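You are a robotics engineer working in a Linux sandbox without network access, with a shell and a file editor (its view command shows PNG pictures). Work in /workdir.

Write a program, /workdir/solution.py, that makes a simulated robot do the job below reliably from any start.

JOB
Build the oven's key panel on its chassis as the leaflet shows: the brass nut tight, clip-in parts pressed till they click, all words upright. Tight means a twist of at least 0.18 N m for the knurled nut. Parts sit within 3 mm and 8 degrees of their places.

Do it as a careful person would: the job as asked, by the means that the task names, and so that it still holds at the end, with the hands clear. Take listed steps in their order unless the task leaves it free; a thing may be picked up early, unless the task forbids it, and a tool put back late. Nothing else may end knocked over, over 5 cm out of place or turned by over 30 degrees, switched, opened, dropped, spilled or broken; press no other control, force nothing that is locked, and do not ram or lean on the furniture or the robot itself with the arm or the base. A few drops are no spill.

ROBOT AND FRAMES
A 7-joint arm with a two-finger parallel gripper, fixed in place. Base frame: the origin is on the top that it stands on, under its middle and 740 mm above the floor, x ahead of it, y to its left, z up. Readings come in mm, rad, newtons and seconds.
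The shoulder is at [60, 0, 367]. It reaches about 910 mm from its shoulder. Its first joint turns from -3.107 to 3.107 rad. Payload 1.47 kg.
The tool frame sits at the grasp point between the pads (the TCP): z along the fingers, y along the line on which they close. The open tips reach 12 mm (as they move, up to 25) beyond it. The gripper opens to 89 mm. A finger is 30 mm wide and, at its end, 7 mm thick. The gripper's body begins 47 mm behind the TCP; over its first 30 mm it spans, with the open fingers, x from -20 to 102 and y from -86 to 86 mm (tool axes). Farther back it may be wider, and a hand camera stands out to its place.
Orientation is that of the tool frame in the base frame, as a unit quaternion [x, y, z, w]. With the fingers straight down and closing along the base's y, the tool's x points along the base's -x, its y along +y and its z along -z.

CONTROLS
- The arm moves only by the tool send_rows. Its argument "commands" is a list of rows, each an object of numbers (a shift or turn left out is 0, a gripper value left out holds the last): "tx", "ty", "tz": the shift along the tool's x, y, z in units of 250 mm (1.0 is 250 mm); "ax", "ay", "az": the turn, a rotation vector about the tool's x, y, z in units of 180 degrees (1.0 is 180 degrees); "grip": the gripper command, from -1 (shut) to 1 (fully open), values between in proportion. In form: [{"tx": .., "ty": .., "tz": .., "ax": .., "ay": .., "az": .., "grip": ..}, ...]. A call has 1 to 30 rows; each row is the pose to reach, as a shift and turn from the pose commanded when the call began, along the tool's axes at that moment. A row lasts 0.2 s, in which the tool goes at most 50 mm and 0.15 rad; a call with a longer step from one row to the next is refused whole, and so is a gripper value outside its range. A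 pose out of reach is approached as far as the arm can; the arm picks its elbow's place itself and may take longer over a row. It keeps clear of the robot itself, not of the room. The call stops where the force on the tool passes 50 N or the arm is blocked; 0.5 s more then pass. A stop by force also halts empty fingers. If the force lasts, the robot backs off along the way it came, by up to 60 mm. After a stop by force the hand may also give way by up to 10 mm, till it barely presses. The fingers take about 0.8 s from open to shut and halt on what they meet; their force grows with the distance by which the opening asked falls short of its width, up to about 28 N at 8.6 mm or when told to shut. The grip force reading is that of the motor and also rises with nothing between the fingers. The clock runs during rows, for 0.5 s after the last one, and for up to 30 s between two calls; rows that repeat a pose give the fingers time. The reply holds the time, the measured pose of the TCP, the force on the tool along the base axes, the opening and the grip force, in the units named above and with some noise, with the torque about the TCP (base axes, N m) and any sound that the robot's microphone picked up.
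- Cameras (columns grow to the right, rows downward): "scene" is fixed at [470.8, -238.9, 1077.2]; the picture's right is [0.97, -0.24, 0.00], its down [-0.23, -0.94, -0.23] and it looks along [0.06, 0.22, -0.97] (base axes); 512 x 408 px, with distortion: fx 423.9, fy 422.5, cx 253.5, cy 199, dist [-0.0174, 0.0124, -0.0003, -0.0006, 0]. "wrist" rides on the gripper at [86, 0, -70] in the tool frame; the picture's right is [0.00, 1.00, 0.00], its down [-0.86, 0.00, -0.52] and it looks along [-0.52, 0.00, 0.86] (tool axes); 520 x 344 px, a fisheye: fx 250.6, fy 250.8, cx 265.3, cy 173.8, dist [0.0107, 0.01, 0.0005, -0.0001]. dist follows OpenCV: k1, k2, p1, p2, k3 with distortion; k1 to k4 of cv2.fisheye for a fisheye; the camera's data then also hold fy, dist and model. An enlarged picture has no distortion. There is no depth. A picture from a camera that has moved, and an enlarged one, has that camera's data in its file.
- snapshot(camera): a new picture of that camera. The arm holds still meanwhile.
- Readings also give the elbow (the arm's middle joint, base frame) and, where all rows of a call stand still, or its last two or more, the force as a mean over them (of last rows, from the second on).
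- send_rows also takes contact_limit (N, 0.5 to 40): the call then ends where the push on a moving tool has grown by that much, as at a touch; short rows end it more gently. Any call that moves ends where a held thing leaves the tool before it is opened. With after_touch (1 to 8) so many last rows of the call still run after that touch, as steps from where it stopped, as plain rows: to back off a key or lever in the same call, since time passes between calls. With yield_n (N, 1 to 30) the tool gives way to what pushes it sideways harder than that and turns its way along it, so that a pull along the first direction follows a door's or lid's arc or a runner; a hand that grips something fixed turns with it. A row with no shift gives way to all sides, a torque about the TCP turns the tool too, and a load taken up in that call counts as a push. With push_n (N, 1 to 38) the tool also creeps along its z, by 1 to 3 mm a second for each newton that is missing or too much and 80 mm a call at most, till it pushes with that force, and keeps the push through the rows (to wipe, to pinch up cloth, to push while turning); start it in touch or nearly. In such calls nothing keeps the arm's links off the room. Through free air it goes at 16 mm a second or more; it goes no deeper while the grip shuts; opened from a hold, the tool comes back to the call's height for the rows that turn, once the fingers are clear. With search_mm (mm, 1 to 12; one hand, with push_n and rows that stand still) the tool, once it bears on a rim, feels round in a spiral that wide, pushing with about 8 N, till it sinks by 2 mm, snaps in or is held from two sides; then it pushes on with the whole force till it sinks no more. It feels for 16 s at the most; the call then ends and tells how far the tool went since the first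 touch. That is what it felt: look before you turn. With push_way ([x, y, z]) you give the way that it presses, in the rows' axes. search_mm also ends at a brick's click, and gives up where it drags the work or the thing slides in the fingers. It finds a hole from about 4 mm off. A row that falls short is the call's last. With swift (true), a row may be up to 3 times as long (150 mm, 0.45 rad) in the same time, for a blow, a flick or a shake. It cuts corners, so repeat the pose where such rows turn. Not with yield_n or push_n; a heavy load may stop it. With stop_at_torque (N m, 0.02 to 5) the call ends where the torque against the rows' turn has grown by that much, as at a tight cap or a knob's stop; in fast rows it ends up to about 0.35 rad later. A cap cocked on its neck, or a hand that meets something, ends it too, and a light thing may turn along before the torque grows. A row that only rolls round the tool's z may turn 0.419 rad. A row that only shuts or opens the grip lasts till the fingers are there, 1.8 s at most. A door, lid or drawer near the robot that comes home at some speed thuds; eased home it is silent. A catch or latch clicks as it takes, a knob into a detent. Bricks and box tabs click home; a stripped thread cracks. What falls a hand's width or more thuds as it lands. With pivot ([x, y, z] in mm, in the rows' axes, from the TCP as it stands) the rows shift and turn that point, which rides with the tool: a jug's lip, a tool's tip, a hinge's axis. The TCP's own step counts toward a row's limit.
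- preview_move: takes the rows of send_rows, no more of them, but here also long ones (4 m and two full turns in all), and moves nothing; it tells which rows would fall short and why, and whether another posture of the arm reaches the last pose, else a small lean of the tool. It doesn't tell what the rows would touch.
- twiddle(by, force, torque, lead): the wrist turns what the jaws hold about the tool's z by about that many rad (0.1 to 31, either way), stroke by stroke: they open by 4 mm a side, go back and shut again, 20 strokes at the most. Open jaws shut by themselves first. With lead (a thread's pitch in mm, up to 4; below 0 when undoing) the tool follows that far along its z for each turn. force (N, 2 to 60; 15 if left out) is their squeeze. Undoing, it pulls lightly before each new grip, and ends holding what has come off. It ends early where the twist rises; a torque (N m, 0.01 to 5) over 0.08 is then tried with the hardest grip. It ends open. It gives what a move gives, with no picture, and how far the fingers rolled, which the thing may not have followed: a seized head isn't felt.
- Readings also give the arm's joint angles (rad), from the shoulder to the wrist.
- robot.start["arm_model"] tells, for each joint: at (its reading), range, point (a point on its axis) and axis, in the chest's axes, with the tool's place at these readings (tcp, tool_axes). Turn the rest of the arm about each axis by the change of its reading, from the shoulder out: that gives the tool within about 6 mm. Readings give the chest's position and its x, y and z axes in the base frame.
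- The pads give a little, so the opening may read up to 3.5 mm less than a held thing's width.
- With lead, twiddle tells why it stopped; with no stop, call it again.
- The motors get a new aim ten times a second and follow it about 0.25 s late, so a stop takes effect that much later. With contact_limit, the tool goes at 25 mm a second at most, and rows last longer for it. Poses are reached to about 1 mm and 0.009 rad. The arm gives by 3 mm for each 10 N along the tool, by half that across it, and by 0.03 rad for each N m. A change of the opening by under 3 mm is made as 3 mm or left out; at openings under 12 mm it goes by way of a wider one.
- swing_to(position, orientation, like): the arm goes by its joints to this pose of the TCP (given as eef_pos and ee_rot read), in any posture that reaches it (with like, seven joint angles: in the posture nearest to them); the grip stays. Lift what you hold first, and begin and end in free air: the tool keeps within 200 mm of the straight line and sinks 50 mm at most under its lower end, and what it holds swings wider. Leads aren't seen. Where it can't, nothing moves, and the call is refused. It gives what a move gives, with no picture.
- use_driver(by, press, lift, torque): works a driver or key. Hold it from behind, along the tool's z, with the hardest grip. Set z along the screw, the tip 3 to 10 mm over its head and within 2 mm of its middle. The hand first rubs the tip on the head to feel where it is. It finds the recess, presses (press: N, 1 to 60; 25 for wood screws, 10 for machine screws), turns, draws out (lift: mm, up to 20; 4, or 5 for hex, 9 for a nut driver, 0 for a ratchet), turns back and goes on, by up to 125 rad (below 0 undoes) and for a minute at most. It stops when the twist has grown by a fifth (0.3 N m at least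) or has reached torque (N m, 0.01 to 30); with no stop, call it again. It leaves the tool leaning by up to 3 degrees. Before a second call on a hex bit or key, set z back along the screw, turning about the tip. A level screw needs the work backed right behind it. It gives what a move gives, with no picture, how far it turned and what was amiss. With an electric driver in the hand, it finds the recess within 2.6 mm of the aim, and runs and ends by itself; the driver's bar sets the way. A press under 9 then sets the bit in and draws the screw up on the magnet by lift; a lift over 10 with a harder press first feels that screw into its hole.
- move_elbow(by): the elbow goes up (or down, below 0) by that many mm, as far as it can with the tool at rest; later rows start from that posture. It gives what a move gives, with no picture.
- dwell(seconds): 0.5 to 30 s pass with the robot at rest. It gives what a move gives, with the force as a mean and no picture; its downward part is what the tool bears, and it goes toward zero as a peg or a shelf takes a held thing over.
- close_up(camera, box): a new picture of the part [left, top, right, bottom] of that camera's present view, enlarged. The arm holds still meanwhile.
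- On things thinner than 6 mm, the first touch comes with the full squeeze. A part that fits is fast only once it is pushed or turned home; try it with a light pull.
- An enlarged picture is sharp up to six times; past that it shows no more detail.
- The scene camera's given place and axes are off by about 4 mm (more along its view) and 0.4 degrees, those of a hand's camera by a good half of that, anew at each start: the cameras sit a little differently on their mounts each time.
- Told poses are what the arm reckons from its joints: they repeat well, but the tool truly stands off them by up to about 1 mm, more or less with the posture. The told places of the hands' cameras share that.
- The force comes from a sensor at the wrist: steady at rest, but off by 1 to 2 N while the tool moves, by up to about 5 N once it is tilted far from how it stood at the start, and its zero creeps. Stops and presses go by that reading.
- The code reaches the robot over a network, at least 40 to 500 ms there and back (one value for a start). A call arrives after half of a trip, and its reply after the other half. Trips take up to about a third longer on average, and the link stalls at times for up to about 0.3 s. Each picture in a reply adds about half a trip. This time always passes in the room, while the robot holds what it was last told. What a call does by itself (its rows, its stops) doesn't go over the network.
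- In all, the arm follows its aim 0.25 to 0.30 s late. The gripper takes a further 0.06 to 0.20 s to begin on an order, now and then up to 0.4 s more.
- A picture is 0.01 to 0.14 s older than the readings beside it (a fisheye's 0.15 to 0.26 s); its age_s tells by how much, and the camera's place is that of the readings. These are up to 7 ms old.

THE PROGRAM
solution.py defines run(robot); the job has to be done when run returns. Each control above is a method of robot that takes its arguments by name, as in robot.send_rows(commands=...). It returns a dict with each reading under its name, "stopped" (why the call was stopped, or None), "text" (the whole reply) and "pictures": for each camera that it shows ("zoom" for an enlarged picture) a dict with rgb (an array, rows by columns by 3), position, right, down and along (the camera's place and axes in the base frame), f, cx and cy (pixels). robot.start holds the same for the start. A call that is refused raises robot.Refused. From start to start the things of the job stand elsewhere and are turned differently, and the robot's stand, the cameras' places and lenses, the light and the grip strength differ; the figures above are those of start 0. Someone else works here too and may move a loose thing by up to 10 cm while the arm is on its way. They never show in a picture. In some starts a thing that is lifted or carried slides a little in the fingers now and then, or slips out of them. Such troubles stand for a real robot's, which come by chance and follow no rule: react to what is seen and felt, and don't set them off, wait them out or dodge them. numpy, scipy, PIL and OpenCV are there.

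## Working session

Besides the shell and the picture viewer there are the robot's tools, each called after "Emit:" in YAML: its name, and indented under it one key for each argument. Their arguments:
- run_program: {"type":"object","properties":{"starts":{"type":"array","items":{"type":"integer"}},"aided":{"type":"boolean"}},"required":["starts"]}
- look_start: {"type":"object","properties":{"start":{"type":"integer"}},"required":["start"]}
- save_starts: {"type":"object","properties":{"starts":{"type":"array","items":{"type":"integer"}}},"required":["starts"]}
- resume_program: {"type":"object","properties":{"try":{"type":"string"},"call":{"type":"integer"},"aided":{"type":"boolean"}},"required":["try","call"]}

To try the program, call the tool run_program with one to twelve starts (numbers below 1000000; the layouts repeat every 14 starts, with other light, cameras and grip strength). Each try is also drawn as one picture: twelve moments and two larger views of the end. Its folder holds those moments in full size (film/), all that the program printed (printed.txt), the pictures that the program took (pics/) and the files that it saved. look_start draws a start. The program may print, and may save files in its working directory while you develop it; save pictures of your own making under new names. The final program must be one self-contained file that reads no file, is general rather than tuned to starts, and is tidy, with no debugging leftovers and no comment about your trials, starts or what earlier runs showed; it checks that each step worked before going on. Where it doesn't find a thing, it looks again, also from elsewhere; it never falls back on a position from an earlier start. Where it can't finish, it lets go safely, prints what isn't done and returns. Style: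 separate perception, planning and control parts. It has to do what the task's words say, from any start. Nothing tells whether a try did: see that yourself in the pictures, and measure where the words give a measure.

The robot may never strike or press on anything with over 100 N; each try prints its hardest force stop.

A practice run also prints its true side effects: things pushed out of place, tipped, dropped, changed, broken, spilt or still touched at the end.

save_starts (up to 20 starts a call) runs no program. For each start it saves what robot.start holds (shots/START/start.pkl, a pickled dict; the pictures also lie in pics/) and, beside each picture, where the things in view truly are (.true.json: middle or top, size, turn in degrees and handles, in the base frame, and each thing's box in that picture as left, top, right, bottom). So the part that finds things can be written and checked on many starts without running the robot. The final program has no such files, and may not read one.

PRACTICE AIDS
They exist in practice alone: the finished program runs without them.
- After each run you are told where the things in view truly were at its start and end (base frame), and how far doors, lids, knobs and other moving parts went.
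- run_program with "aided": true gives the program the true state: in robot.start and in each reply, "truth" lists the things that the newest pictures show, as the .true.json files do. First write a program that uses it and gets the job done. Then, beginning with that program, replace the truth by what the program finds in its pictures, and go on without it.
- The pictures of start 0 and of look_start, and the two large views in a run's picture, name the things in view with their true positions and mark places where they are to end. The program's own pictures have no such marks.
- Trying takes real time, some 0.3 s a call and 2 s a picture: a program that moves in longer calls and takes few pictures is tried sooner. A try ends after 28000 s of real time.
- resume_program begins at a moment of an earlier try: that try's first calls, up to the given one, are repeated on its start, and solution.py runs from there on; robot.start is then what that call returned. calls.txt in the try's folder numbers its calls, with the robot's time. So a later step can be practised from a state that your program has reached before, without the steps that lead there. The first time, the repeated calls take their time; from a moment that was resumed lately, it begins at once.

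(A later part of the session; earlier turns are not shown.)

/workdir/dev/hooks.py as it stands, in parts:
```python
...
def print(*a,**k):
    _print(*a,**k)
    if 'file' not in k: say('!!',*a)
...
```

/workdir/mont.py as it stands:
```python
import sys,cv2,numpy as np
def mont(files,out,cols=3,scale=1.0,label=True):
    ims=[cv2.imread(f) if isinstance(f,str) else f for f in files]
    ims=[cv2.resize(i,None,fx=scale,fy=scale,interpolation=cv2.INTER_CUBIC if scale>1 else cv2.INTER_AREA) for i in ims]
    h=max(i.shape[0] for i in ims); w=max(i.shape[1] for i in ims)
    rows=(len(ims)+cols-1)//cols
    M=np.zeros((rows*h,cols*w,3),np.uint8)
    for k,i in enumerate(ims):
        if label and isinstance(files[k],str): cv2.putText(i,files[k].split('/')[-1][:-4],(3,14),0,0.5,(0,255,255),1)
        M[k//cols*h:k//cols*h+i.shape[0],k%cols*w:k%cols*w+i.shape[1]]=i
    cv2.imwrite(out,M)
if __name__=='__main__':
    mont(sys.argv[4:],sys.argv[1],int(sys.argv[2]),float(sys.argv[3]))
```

View /workdir/runs/041_start130/film.png

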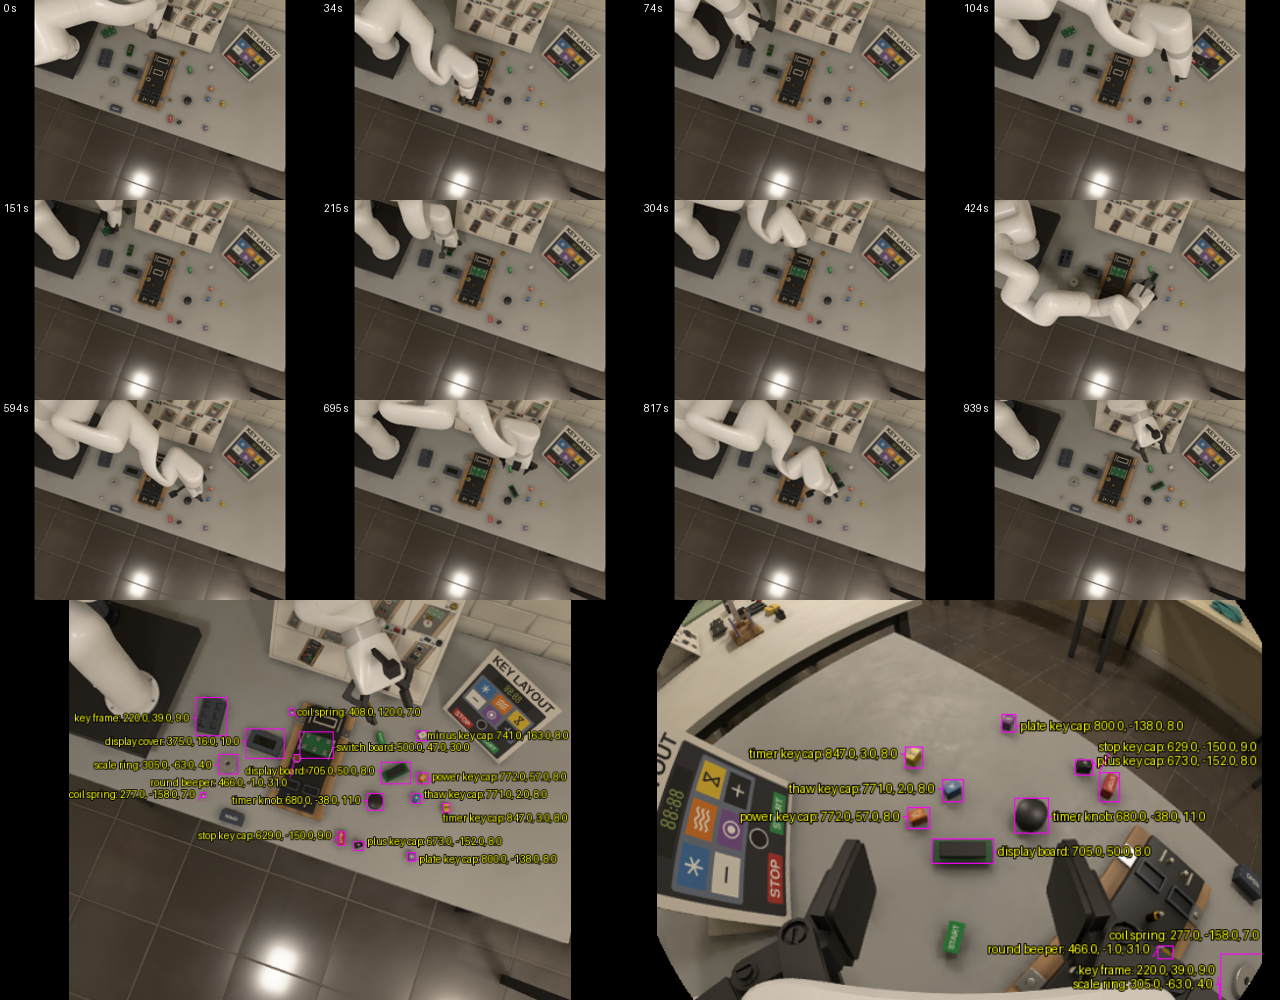

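```bash
cd /workdir; ls runs/041_start130/pics | grep png | tr '\n' ' ' | cut -c1-2000; echo; cat src/38*.py; sed -n 230,297p src/20*.py
```

```text
000_scene.png 000_wrist.png 005_wrist.png 009_zoom.png 013_zoom.png 017_zoom.png 021_zoom.png 025_zoom.png 029_wrist.png 034_zoom.png 036_zoom.png 041_zoom.png 042_zoom.png 047_zoom.png 048_zoom.png 053_zoom.png 054_zoom.png 059_zoom.png 063_zoom.png 067_zoom.png 078_zoom.png 084_zoom.png 098_zoom.png 102_zoom.png 105_zoom.png 116_zoom.png 122_zoom.png 125_zoom.png 129_zoom.png 136_zoom.png 140_zoom.png 143_zoom.png 147_zoom.png 151_zoom.png 154_zoom.png 157_zoom.png 161_zoom.png 181_zoom.png 184_zoom.png 187_zoom.png 191_zoom.png 194_zoom.png 198_zoom.png 201_zoom.png 204_zoom.png 221_zoom.png 224_zoom.png 227_zoom.png 231_zoom.png 234_zoom.png 237_zoom.png 241_zoom.png 244_zoom.png 260_zoom.png 264_zoom.png 267_zoom.png 270_zoom.png 274_zoom.png 277_zoom.png 280_zoom.png 283_zoom.png 298_zoom.png 302_zoom.png 305_zoom.png 308_zoom.png 324_zoom.png 327_zoom.png 331_zoom.png 334_zoom.png 337_zoom.png 340_zoom.png 343_zoom.png 347_zoom.png 362_zoom.png 365_zoom.png 368_zoom.png 371_zoom.png 387_zoom.png 390_zoom.png 393_zoom.png 397_zoom.png 400_zoom.png 403_zoom.png 406_zoom.png 409_zoom.png 



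def strangeness(part, view, point, table):
    """For each pixel, from 0 to 1, how unlike the part's surface it is."""
    scale = view.pixels_per_mm(point)
    if part.body.coiled:
        grey = view.shade.mean(2)
        detail = cv2.GaussianBlur(grey, (0, 0), max(0.25 * scale, 0.7)) - cv2.GaussianBlur(grey, (0, 0), 0.8 * scale)
        glint = cv2.morphologyEx(np.abs(detail), cv2.MORPH_CLOSE, disc(round(0.7 * scale)))
        return 1 - np.clip(cv2.morphologyEx(glint, cv2.MORPH_OPEN, disc(round(2.5 * scale))) / 0.35, 0, 1)
    small = cv2.resize(view.rgb, None, fx=0.5, fy=0.5, interpolation=cv2.INTER_AREA)
    miss = np.clip((colour_misses(part, small, table, 12) - 0.1) / 0.35, 0, 1)
    return cv2.resize(np.float32(miss), tuple(view.size))


def directions(step, turn):
    """Unit vectors about a step apart, over the azimuths up to a turn; the axes are among them."""
    for polar in np.linspace(0, np.pi, 2 * round(np.pi / 2 / step) + 1):
        count = max(4 * round(turn * np.sin(polar) / step / 4), 1)
        yield from (heading(turn * k / count) * np.sin(polar) + UP * np.cos(polar) for k in range(count))


@lru_cache(maxsize=None)
def outlooks(body, count=44):
    """Directions in a body's frame, and for each its edges as seen from there: points, spans, normals, shares."""
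    towards, tables = np.array(list(directions(0.26, 2 * np.pi))), []
    for toward in towards:
        edges = body.shape.seen_from(body.centre + 220 * unit(toward + 0.01))
        share = np.cumsum(edges.weight * np.linalg.norm(edges.span, axis=1))
        edges = edges.pick(np.searchsorted(share, share[-1] * (np.arange(count) + 0.5) / count))
        beside = edges.points + 1.5 * edges.out - 100 * toward
        rim = edges.outline & ~body.solid.hides(beside, body.centre + 1e4 * toward)
        tables.append(np.c_[edges.points - body.centre, edges.span, edges.out, rim / max(rim.sum(), 1)])
    return towards, np.array(tables)


@lru_cache(maxsize=None)
def turns_of(body):
    """Rotations spread over all the ways in which a body can lie."""
    spin = 2 * np.pi / max(24, 2 * round(max(body.size) / 4))
    tilts = [turn_between(up, UP) for up in directions(0.26, 0.0 if body.round else np.pi)]
    yaws = np.arange(0, 2 * np.pi, spin)
    return np.array([(pose(turn=(0, 0, yaw)) @ tilt)[:3, :3] for tilt in tilts for yaw in yaws])


def lookalikes(body, view, strange, centres, step, bins=12):
    """How like the body a view is, for each of its turns and about nearby centres: (scores, each centre's column)."""
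    middle, eye = centres.mean(0), view.pose[:3, 3]
    distance, plane = np.linalg.norm(eye - middle), shifted(turn_between(UP, unit(eye - middle)), middle)
    cells = lambda points: np.round(points[..., :2] * distance / (distance - points[..., 2:]) / step).astype(int)
    spots, columns = np.unique(cells(apply(inverse(plane), centres)), axis=0, return_inverse=True)
    half = int(0.62 * np.linalg.norm(body.size) / step) + 3
    line = np.arange(-np.abs(spots).max() - half, np.abs(spots).max() + half + 0.6, 0.5) * step
    blurred = cv2.GaussianBlur(np.dstack([view.shade, strange]), (0, 0), 0.2 * step * view.pixels_per_mm(middle))
    flat, shown = view.flat(plane, line, line, blurred)
    grain = grain_of(flat[..., :3], 1.3) * shown[..., None]
    layers = [np.maximum(grain @ np.float32([np.cos(twice), np.sin(twice)]), 0)
              for twice in np.arange(bins) * 2 * np.pi / bins]
    layers = np.dstack(layers + [np.where(shown, flat[..., 3], 0.7)])[::2, ::2]
    turns, (towards, tables) = plane[:3, :3].T @ turns_of(body), outlooks(body)
    table = tables[np.argmax(turns[:, 2] @ towards.T, axis=1)]
    points, spans, outs = (table[..., k:k + 3] @ turns.transpose(0, 2, 1) for k in (0, 3, 6))
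    normals = np.round(np.arctan2(spans[..., 0], -spans[..., 1]) / np.pi * bins).astype(int) % bins
    index = lambda points, layer: (cells(points) @ (1, len(layers))) * (bins + 1) + layer
    aside = 1.3 * step * outs
    places = np.c_[index(points, normals), index(points + aside, bins), index(points - aside, bins)]
    weights = np.c_[np.full(normals.shape, 1 / normals.shape[1]), 0.3 * table[..., 9], -0.6 * table[..., 9]]
    used, places = np.unique(places, return_inverse=True)
    row_starts = np.arange(len(turns) + 1) * weights.shape[1]
    templates = sparse.csr_matrix((np.float32(weights.ravel()), places.ravel(), row_starts))
    origins = ((spots + np.abs(spots).max() + half) @ (1, len(layers))) * (bins + 1)
    return templates @ np.float32(layers).ravel()[used[:, None] + origins], columns.ravel()


def glimpses(part, views, point, reach, scene, each=5):
    """Poses in which a part may lie near a point, each with how well all the views bear it out."""
    body, turns, tile = part.body, turns_of(part.body), 52
    step, strange = max(1.3, max(body.size) / 26), [strangeness(part, view, point, scene.table) for view in views]
    if body.round:
        heights = (body.size[0] * np.hypot(turns[:, 2, 0], turns[:, 2, 1]) + body.size[2] * np.abs(turns[:, 2, 2])) / 2
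    else:
        heights = np.abs(turns[:, 2]) @ body.size / 2
    level = np.abs(turns[:, 2]).max(1) > 0.999
    line = np.arange(-tile / 2, tile / 2, step)
    for middle in point * (1, 1, 0) + grid(reach + 0.5 * tile, tile):
        centres = middle + np.array(list(itertools.product(line, line, np.arange(heights.min(), 62, step))))
        gaps = clearance(scene.things(part), centres[:, None], 0.0, reach=60.0, floor=False)
        centres = centres[(gaps > 1.5) & (np.minimum(gaps, centres[:, 2]) < heights.max() + step)]
        if len(centres) < 9:
            continue
        seen = [lookalikes(body, view, image, centres, step) for view, image in zip(views, strange)]
        likely = np.argsort(-sum(scores.max(0)[columns] for scores, columns in seen))[:400]
        joint = sum(scores[:, columns[likely]] for scores, columns in seen) / len(views)
        lift = centres[likely, 2] - heights[:, None]
        joint += 0.04 * (level[:, None] & (np.abs(lift) < step)) - (lift < -step)
        for _ in range(each):
            row, column = np.unravel_index(np.argmax(joint), joint.shape)
            place = pose(centres[likely[column]], Rotation.from_matrix(turns[row]).as_rotvec()) @ pose(-body.centre)
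            yield joint[row, column], place
            alike = np.einsum("nij,ij->n", turns, turns[row]) > 1 + 2 * np.cos(0.3)
            joint[np.ix_(alike, np.linalg.norm(centres[likely] - centres[likely[column]], axis=1) < 2.1 * step)] = -1


def weigh(part, views, fit, scene, covers):
    """A sighting from a fit to several views: edges, colour and print count for it, a clash with things against it."""
    body, place = part.body, fit.pose
    inner = apply(place, np.r_[body.outline(-1.0, body.deck - 1), body.outline(-0.25 * body.size[1], body.size[2] / 3)])
    gaps = clearance(scene.things(part), inner[:, None], 0.0, floor=False)
    clash = np.mean(gaps < -0.8) + np.mean(inner[:, 2] < -0.8)
    quality = fit.score * min(1.0, fit.seen / 0.7)
    quality -= np.median([surface_miss(part, view, place, scene.table) for view in views])
    quality += 0.03 * place[2, 2] - 1.5 * clash * (scene.over_seat(part, place) is None)
    if body.hollow:
        upturned = place @ body.flip if place[2, 2] > 0 else place
        bore = np.median([mark_match(hole_mark(7.5), view, upturned, body.hollow)[0] for view in views])
        quality -= max(place[2, 2] * (bore - 0.45), 0)
    if part.mark is None:
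        return Sighting(part, place, quality, True)
    top, matches = apply(place, [2 * body.centre]), []
    for view in views:
        eye = view.pose[:3, 3]
        hidden = any(shape.hides(apply(inverse(T), top), apply(inverse(T), eye), 0.5)[0] for shape, T in covers)
        if unit(eye - top[0]) @ place[:3, 2] > 0.3 and not hidden:
            upright, turned = mark_match(part.mark, view, place, body.size[2])
            matches.append(upright - max(turned - upright, 0) if part.worded else upright)
    best = max(matches, default=0.45)
    return Sighting(part, place, quality + 0.5 * (min(best, 0.8) - 0.5), best > 0.58)


def find_fallen(part, views, point, reach, scene):
    """The likeliest pose of a part that lies any way round near a point."""
    body, things = part.body, scene.things(part)
    slack = (3, 3, 3, 0.15, 0.15, 0.002 if body.round else 0.15)
    rough = sorted(glimpses(part, views, point, reach, scene), key=lambda pair: -pair[0])
    wide = max(5, round(0.06 * max(body.size) * views[0].pixels_per_mm(point)))

    def settle(place, rounds):
        near = [(shape, T) for shape, T in things if shape.gap(apply(inverse(T) @ place, [body.centre]))[0] < 70]
        return weigh(part, views, refine(body.shape, views, place, slack, near, rounds), scene, near)

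    quality = lambda sighting: sighting.quality
    guesses = [place for _, place in rough[:16]]
    if np.linalg.norm((scene.seat(part)[:3, 3] - point)[:2]) < reach:
        guesses += [shifted(scene.seat(part), lift * UP) for lift in np.arange(0, body.entry, 3.0)]
    found = [settle(place, ((wide, wide / 2), (4, 2), (3, 1.5))) for place in guesses]
    quarters = (0, 2) if body.round else (0, 1, 2, 3)
    for sighting in sorted(found, key=quality)[-2:]:
        for quarter, half in itertools.product(quarters, (0, 1) if part.worded else (0,)):
            rolled = sighting.pose @ body.rolled((quarter * np.pi / 2, 0, 0)) @ body.rolled((0, 0, half * np.pi))
            found += [settle(place, ((6, 3), (4, 2), (3, 1.5))) for place in (rolled, body.on_face(rolled))]
    best = max(found, key=quality)
    nudges = [pose(sign * 3 * axis) for axis in np.eye(3) for sign in (-1, 1)]
    nudges += [body.rolled(sign * 0.12 * axis) for axis in np.eye(3)[:2] for sign in (-1, 1)]
    best = max([best] + [settle(best.pose @ nudge, ((5, 2.5), (3, 1.5), (3, 1.5))) for nudge in nudges], key=quality)
    place, lying = body.tidied(best.pose), body.on_face(best.pose)
    rests = np.abs(apply(place, body.corners()) - apply(lying, body.corners()))[:, 2].max() < 2.8
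    return Sighting(part, lying if rests else place, best.quality, best.legible)
def leaflet_steps():
    """The parts in the order in which the leaflet has them fitted."""
    gold, green, slate = (1.05, 0.78, 0.24), (0.30, 0.68, 0.38), (0.46, 0.50, 0.58)
    beeper = Body((14, 14, 13), peg_shape(7, 13.3, 0.8, 0.6).circle(1.4, 13.3, UP_FACE, UP_FACE, count=8, weight=3),
                  5, 3.3, 6.5, round=True)
    switch_board = Body((72, 47, 12.5), switch_board_shape(), 6, 4.3, 2.5, deck=8.5, prod=(8.5, 0.0))
    display_board = Body((66, 28, 16.4), display_board_shape(), 6, 4.3, 2.5, deck=8.5, head=(49.5, 18.8))
    ring = Body((46, 46, 7.6), washer_shape(23.1, 5.35, 7.6, 0.85), 23, 1.5, 1.8, round=True)
    spring = Body((11, 11, 14), spring_shape(), 11, 1.5, 7, round=True, coiled=True, either_end=True)
    nut = Body((25.5, 25.5, 9), washer_shape(12.65, 5.26, 9.2, 0.8), 16, 8.5, 2.0, round=True)
    frame = Body((88, 58, 18), frame_shape(), 12, 4.3, 6, web=(31.2, (-KEY_PITCH[1], KEY_PITCH[1])))
    cover = Body((84, 44, 20), cover_shape(), 14, 4.3, 9)
    cap = Body((20, 14, 16), key_shape((20, 14, 16)), 6, 4.9, 10)
    key = Body((32, 16, 17), key_shape((32, 16, 17)), 7, 5.4, 9.5)
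    bar = Body((56, 26, 18), key_shape((56, 26, 18)), 14, 4.3, 9)
    knob = Body((36, 36, 21), peg_shape(18.1, 21.3, 0.8, 0.1).circle(14.4, 0, (0, -1), (-1, 0)),
                19, 6.3, 8, round=True, hollow=9.5)
    caps = {"blue": (0.38, 0.70, 1.08), "orange": (1.33, 0.74, 0.27), "yellow": (1.36, 1.16, 0.33),
            "white": (1.33, 1.33, 1.28), "purple": (0.78, 0.52, 0.93), "black": (0.27, 0.27, 0.27)}
    colon = stroke_mark((4, 14), [[(0, y - 0.1), (0, y + 0.1)] for y in (1.2, -4.45)], 2.0)
    start = word_mark("START", [(-12.5, -8), (-7.6, -3.1), (-3.2, 1.8), (2.6, 7.4), (7.8, 12.3)], 5.4)
    stop = word_mark("STOP", [(-12.4, -7), (-6.4, -1), (-0.7, 5.8), (6.7, 12)], 6.4)
    opens = word_mark("OPEN", [(-14.8, -7.4), (-6.1, -0.1), (1.1, 7.1), (8.3, 14.7)], 7.4)
    return [
        Part("beeper", beeper, gold, (*BEEPER_AT, 0), hole_mark(2.8)),
        Part("switch board", switch_board, green, (0, KEYS_Y, 0)),
        Part("display board", display_board, green, (0, DISPLAY_Y, 0), colon, worded=True),
        Part("scale ring", ring, (1.3, 1.3, 1.3), (*SHAFT_AT, 0), joint="rest", turn=np.radians(-75)),
        Part("left spring", spring, (0.7, 0.7, 0.7), (-12.5, OPEN_Y, 0), joint="rest"),
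        Part("right spring", spring, (0.7, 0.7, 0.7), (12.5, OPEN_Y, 0), joint="rest"),
        Part("knurled nut", nut, gold, (*SHAFT_AT, 7.6), joint="thread"),
        Part("key frame", frame, slate, (0, KEYS_Y, 0)),
        Part("display cover", cover, slate, (0, DISPLAY_Y, 0)),
        *[Part(f"{name} cap", cap, colour, (x, KEYS_Y + y, 12), mark)
          for (name, colour), (x, y), mark in zip(caps.items(), KEY_PLACES, cap_marks())],
        Part("START key", key, (0.36, 0.88, 0.45), (25, WELLS_Y, 0), start, worded=True),
        Part("STOP key", key, (1.12, 0.33, 0.30), (-25, WELLS_Y, 0), stop, worded=True),
        Part("OPEN key", bar, slate, (0, OPEN_Y, 0), opens, worded=True),
        Part("timer knob", knob, (0.3, 0.3, 0.3), (*SHAFT_AT, 8.7)),
    ]


# The hand, in the tool frame.

FULL_OPENING = 89.0
RELEASE = 4.5    # how much the jaws open to let a fitted part go


def tip_reach(opening):
    """How far the finger tips stand beyond the TCP; the fingers swing on links as they shut."""
    return np.sqrt(55.0 ** 2 - (opening / 2 - 9.0) ** 2) - 30.0


def finger_shape(opening):
    shape, tip = Shape(), tip_reach(opening)
    for side, (width, thickness, back, front) in itertools.product((-1, 1), ((30, 7, 38, 0), (18, 13, 38, 10))):
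        shape.block((width, thickness), tip - back, tip - front, (0, side * (opening + thickness) / 2))
    return shape


def palm_shape(opening):
    """The fingers' links, the gripper's body and the camera on its stalk."""
    shape, tip = Shape(), tip_reach(opening)
    for side, (thickness, back, front) in itertools.product((-1, 1), ((22, 50, 38), (35, 62, 50))):
        shape.block((34, thickness), tip - back, tip - front, (0, side * (opening + thickness) / 2))
    shape.block((34, 106 + 0.76 * opening), -95, tip - 62).block((40, 112), -77, -47).block((60, 116), -105, -77)
    shape.block((76, 116), -200, -105).block((38, 48), -138, -85, (-39, 0))
    return shape.block((40, 30), -98, -57, (90, 0)).block((50, 14), -130, -85, (55, 0))
```

```bash
cd /workdir; P=runs/041_start130/pics; python3 mont.py v/a.png 6 0.4 $(for n in 116 122 125 129 136 140 143 147 151 154 157 161 181 184 187 191 194 198 201 204 221 224 227 231 234 237 241 244 260 264 267 270 298 302 305 308; do echo $P/${n}_zoom.png; done); python3 -c "
from PIL import Image; print(Image.open('/workdir/v/a.png').size)"
```

```text
(1248, 1248)
```

View /workdir/v/a.png

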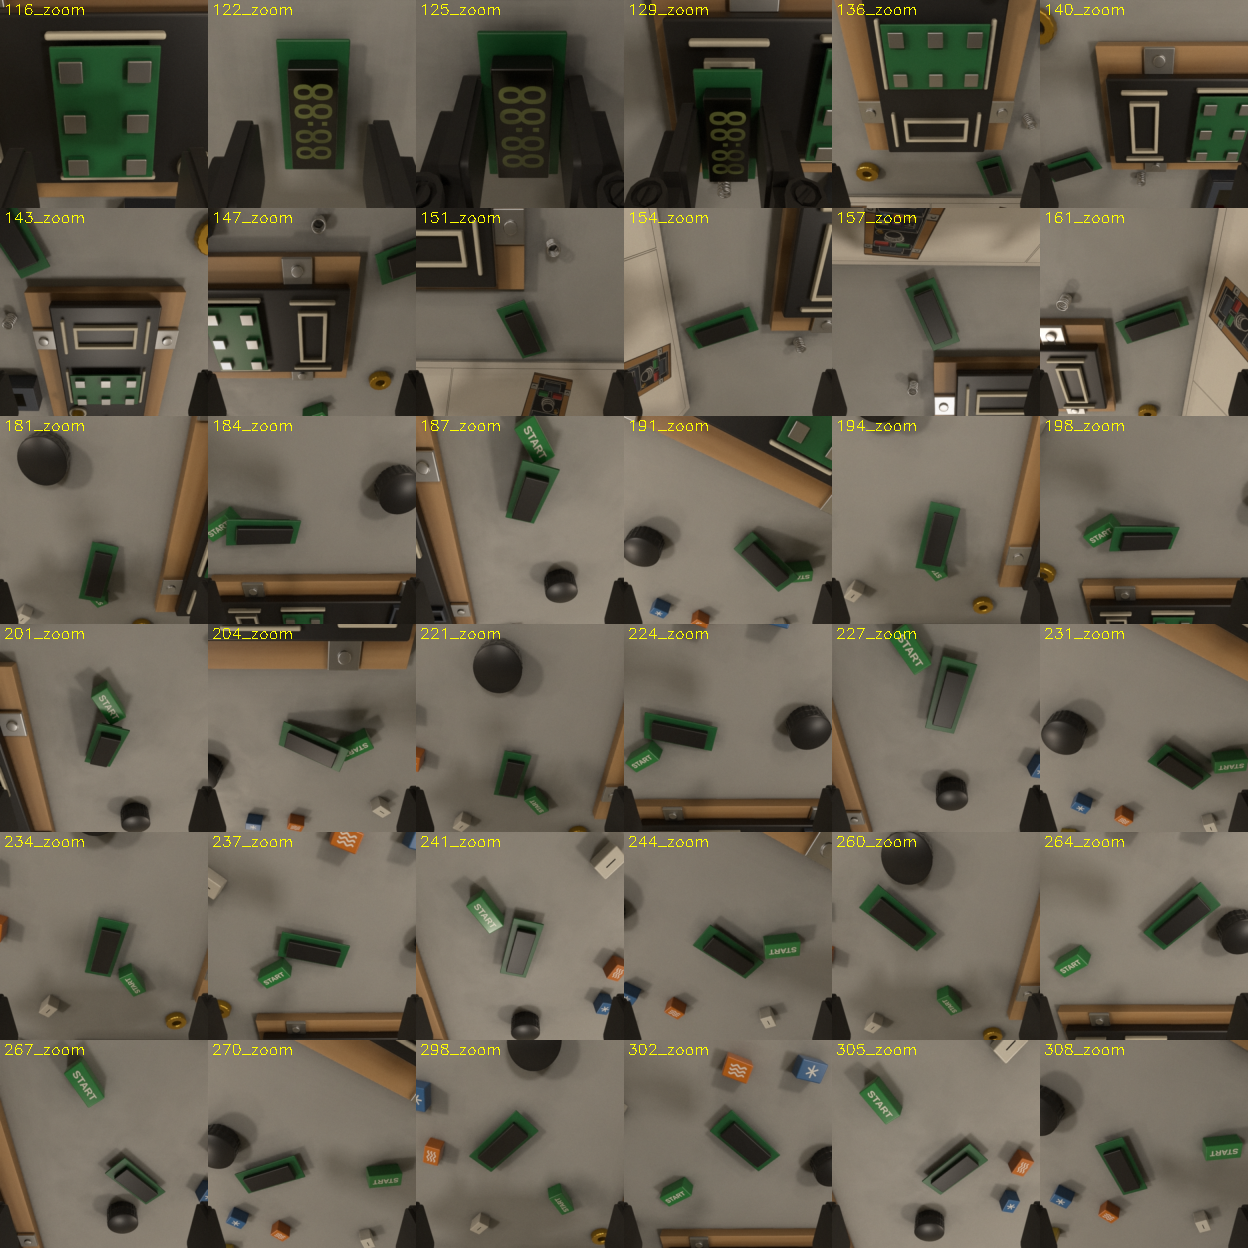

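```bash
cd /workdir; grep -n "def display_board_shape" -A14 src/20*; grep -n "def switch_board_shape" -A12 src/20*; sed -n '/^class Body/,/^@dataclass/p' src/20*
```

```text
165:def display_board_shape():
166-    shape = Shape().box((66, 28), 6.9, 8.5, bevel=0.3)
167-    return shape.box((49.5, 18.8), 8.5, 16.4, bevel=0.3).box((50, 18), 0, 6.9, bevel=0.3)
168-
169-
170-def switch_board_shape():
171-    shape = Shape().box((72, 47), 6.9, 8.5, bevel=0.3).box((40, 18), 0, 6.9, bevel=0.3)
172-    for at in KEY_PLACES:
173-        shape.rim((10, 10), 12.5, 1, at, bevel=0.4, step=5).block((10, 10), 8.5, 12.5, at)
174-    return shape
175-
176-
177-def frame_shape():
178-    shape = Shape().box((88, 58), 0, 18, bevel=0.5).rim((82, 52), 0, -1, inward=True)
179-    for at in KEY_PLACES:
170:def switch_board_shape():
171-    shape = Shape().box((72, 47), 6.9, 8.5, bevel=0.3).box((40, 18), 0, 6.9, bevel=0.3)
172-    for at in KEY_PLACES:
173-        shape.rim((10, 10), 12.5, 1, at, bevel=0.4, step=5).block((10, 10), 8.5, 12.5, at)
174-    return shape
175-
176-
177-def frame_shape():
178-    shape = Shape().box((88, 58), 0, 18, bevel=0.5).rim((82, 52), 0, -1, inward=True)
179-    for at in KEY_PLACES:
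180-        shape.rim((20.8, 14.8), 18, 1, at, inward=True, bevel=0.3, step=5)
181-    return shape
182-
class Body:
    """What parts of one build have in common."""
    size: tuple
    shape: Shape
    entry: float         # how far above home it can first meet something
    guided: float        # how far above home it is safely within its guides
    tips: float          # height of the finger tips over its underside while it is fitted
    round: bool = False
    deck: float = None   # height of the face that has its outline, if that is not its top
    head: tuple = None   # length and width of a block on that face, which the jaws may take instead
    web: tuple = None    # width of what is between two windows in its top, and the y of such pairs
    prod: tuple = None   # height and heading of the shut finger tips where they press on it
    coiled: bool = False
    either_end: bool = False    # it is the same upside down
    hollow: float = None        # depth of its hollow underside, whose floor has a bore

    def __post_init__(self):
        self.deck, self.head = self.deck or self.size[2], self.head or self.size[:2]
        self.prod = self.prod or (self.size[2], -np.pi / 2)
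        self.centre = UP * self.size[2] / 2
        self.flip = self.rolled((np.pi, 0, 0))
        self.solid = Shape().post(self.size[0] / 2, 0, self.size[2]) if self.round else self.shape

    def outline(self, grow=0.0, z=0.0, step=3.0):
        """Points round the body's footprint."""
        a, b = self.size[0] / 2 + grow, self.size[1] / 2 + grow
        if self.round:
            angles = np.linspace(0, 2 * np.pi, int(2 * np.pi * a / step) + 4, endpoint=False)
            return np.c_[a * np.cos(angles), a * np.sin(angles), 0 * angles + z]
        xs, ys = np.linspace(-a, a, int(2 * a / step) + 2), np.linspace(-b, b, int(2 * b / step) + 2)
        return np.array([(x, y, z) for x in xs for y in (-b, b)] + [(x, y, z) for x in (-a, a) for y in ys[1:-1]])

    def corners(self, grow=0.0):
        a, b = self.size[0] / 2 + grow, self.size[1] / 2 + grow
        return box_corners((-a, -b, 0), (a, b, self.size[2]))

    def skin(self):
        """Points over the body's sides and underside."""
        rings = [self.outline(-inset, 0.0, 7.0) for inset in np.arange(0, self.size[1] / 2, 7.0)]
        return np.concatenate(rings + [self.outline(0.0, z, 7.0) for z in (self.size[2] / 2, self.size[2])])

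    def rolled(self, turn):
        """A turn about the body's centre."""
        return pose(self.centre, turn) @ pose(-self.centre)

    def tidied(self, place):
        """Of the poses that look alike, the one that is most upright and, if the body is round, has its y level."""
        if self.either_end and place[2, 2] < 0:
            place = place @ self.flip
        return place @ flat_pose(0, 0, 0, np.arctan2(place[2, 1], place[2, 0])) if self.round else place

    def on_ground(self, turn):
        """The pose of the body, turned so, that touches the table with its centre over the origin."""
        place = pose(turn=turn_of(turn)) @ pose(-self.centre)
        return shifted(place, -apply(place, self.corners())[:, 2].min() * UP)

    def on_face(self, place):
        """The pose in which the body lies on the table on the face that looks down the most."""
        place = self.tidied(place)
        face = np.argmax(np.abs(place[2, :3]))
        lying = self.on_ground(turn_between(np.sign(place[2, face]) * place[:3, face], UP) @ place)
        return shifted(lying, apply(place, self.centre) * (1, 1, 0))


@dataclass(eq=False)
```

```bash
cd /workdir; grep -H "^look_for \(display\|switch\) board" runs/*/trace.txt | grep -v "up \[ *-\?0\.  *-\?0\.  *1\. *\]" | cut -c1-150; cat dev/resume.py; tail -32 dev/hooks.py
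```

```text
runs/018_start42/trace.txt:look_for switch board [ 246.99 -154.83   -0.1 ]
runs/018_start45/trace.txt:look_for switch board [264.25  61.59  -0.13]
runs/018_start45/trace.txt:look_for switch board [273.5  -14.89  -0.06]
runs/018_start45/trace.txt:look_for display board [166.18 -26.54   0.02]
runs/018_start54/trace.txt:look_for display board [323.79  79.83  -0.01]
runs/021_start48/trace.txt:look_for display board [478.74 281.64   2.59] up [-0.05  0.21  0.98] True
runs/029_start4/trace.txt:look_for switch board [438.46   2.22  24.61] up [0.28 0.   0.96] True
def restore(robot,path):
    parts=leaflet_steps(); P={p.name:p for p in parts}
    d=pickle.load(open(path,'rb')); now=robot.start; robot.start=d['start']; START[0]=d['start']; arm=Arm(robot); arm.reading=now; arm.aim=arm.tool; arm.correction=d['corr']; NCALL[0]=d['n']
    sv=Surveyor(arm,parts); sv.scene=Scene(d['chassis'],d['table'],list(zip([ROBOT_STAND]+[s[0] for s in SHEETS],d['fix'])),{P[k]:T for k,T in d['loose'].items()},{P[k]:T for k,T in d['fitted'].items()}); sv.planner=Planner(arm.kinematics,sv.scene)
    return arm,sv,P
START=[None]
def _pressed(r,arm,force=None):
    f=CUR.get('fitter')
    if f and f.grasp and 'part' in CUR: say('  >> %s'%('press %d'%force if np.ndim(force)==0 else 'touch'),(arm.tool@inverse(f.grasp.hold))[:3,3]-f.scene.seat(CUR['part'])[:3,3],arm.force,arm.heard)
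after(Arm,'press',_pressed); after(Arm,'feel',_pressed)
def _fit(f,part):
    CUR.update(fitter=f,part=part); s=f.scene; k=len(s.fitted)
    pickle.dump(dict(chassis=s.chassis,table=s.table,fix=[T for _,T in s.fixtures],loose={p.name:T for p,T in s.loose.items()},fitted=[p.name for p in s.fitted],corr=f.arm.correction,start=START[0],n=NCALL[0]),open('state%d.pkl'%k,'wb')); say('== state',k,part.name,'call',NCALL[0])
before(Fitter,'fit',_fit)
def _bench(r,sv): CUR['scene']=sv.scene; say('corr',sv.arm.correction[:3,3],np.degrees(turn_of(sv.arm.correction)),'chassis',sv.scene.chassis[:3,3],np.degrees(turn_of(sv.scene.chassis)))
after(Surveyor,'find_bench',_bench)
after(Surveyor,'survey',lambda r,sv,*a: say('survey: missing',[p.name for p in sv.parts if p not in sv.scene.loose and p not in sv.scene.fitted]))
after(Surveyor,'look_for',lambda r,sv,part,*a: say('look_for',part.name,sv.scene.loose[part][:3,3],'up',sv.scene.loose[part][2,:3],r))
def _hunted(r,part,views,point,reach,scene):
    LOG[-1].update(hunt=dict(part=part.name,n=len(views),point=point,reach=reach,pose=r.pose,q=r.quality))
    say('  hunt',part.name,len(views),'at',point,'q %.2f'%r.quality,r.legible,'centre',apply(r.pose,part.body.centre),'up',r.pose[2,:3])
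after(None,'find_fallen',_hunted)
after(Planner,'carry',lambda r,pl,part,g,j,s,goal,*a: _caller()[0] in('rest_spot','far_spot') or say('  carry',None if r is None else (len(r),'%.0f mm'%np.linalg.norm(np.diff(r[:,:2,3],axis=0),axis=1).sum(),'top %.0f'%(r@inverse(g.hold))[:,2,3].max()),j))
def dump():
    for e in LOG:
        p=e['pic']
        if 'rgb' in p: e['pic']=dict({k:v for k,v in p.items() if k!='rgb'},png=cv2.imencode('.png',np.asarray(p['rgb']))[1])
    pickle.dump(LOG,open('log.pkl','wb'))
def restore(robot,path):
    parts=leaflet_steps(); P={p.name:p for p in parts}
    d=pickle.load(open(path,'rb')); now=robot.start; robot.start=d['start']; START[0]=d['start']; arm=Arm(robot); arm.reading=now; arm.aim=arm.tool; arm.correction=d['corr']; NCALL[0]=d['n']
    sv=Surveyor(arm,parts); sv.scene=Scene(d['chassis'],d['table'],-224.0,list(zip([ROBOT_STAND,WALL]+[s[0] for s in SHEETS],d['fix'])),{P[k]:T for k,T in d['loose'].items()},[P[k] for k in d['fitted']]); sv.planner=Planner(arm.kinematics,sv.scene); CUR['scene']=sv.scene
    return arm,sv,P
_run=run
def run(robot):
    START[0]=dict(robot.start)
    try: experiment(robot) if 'experiment' in globals() else _run(robot)
    finally: dump()
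```

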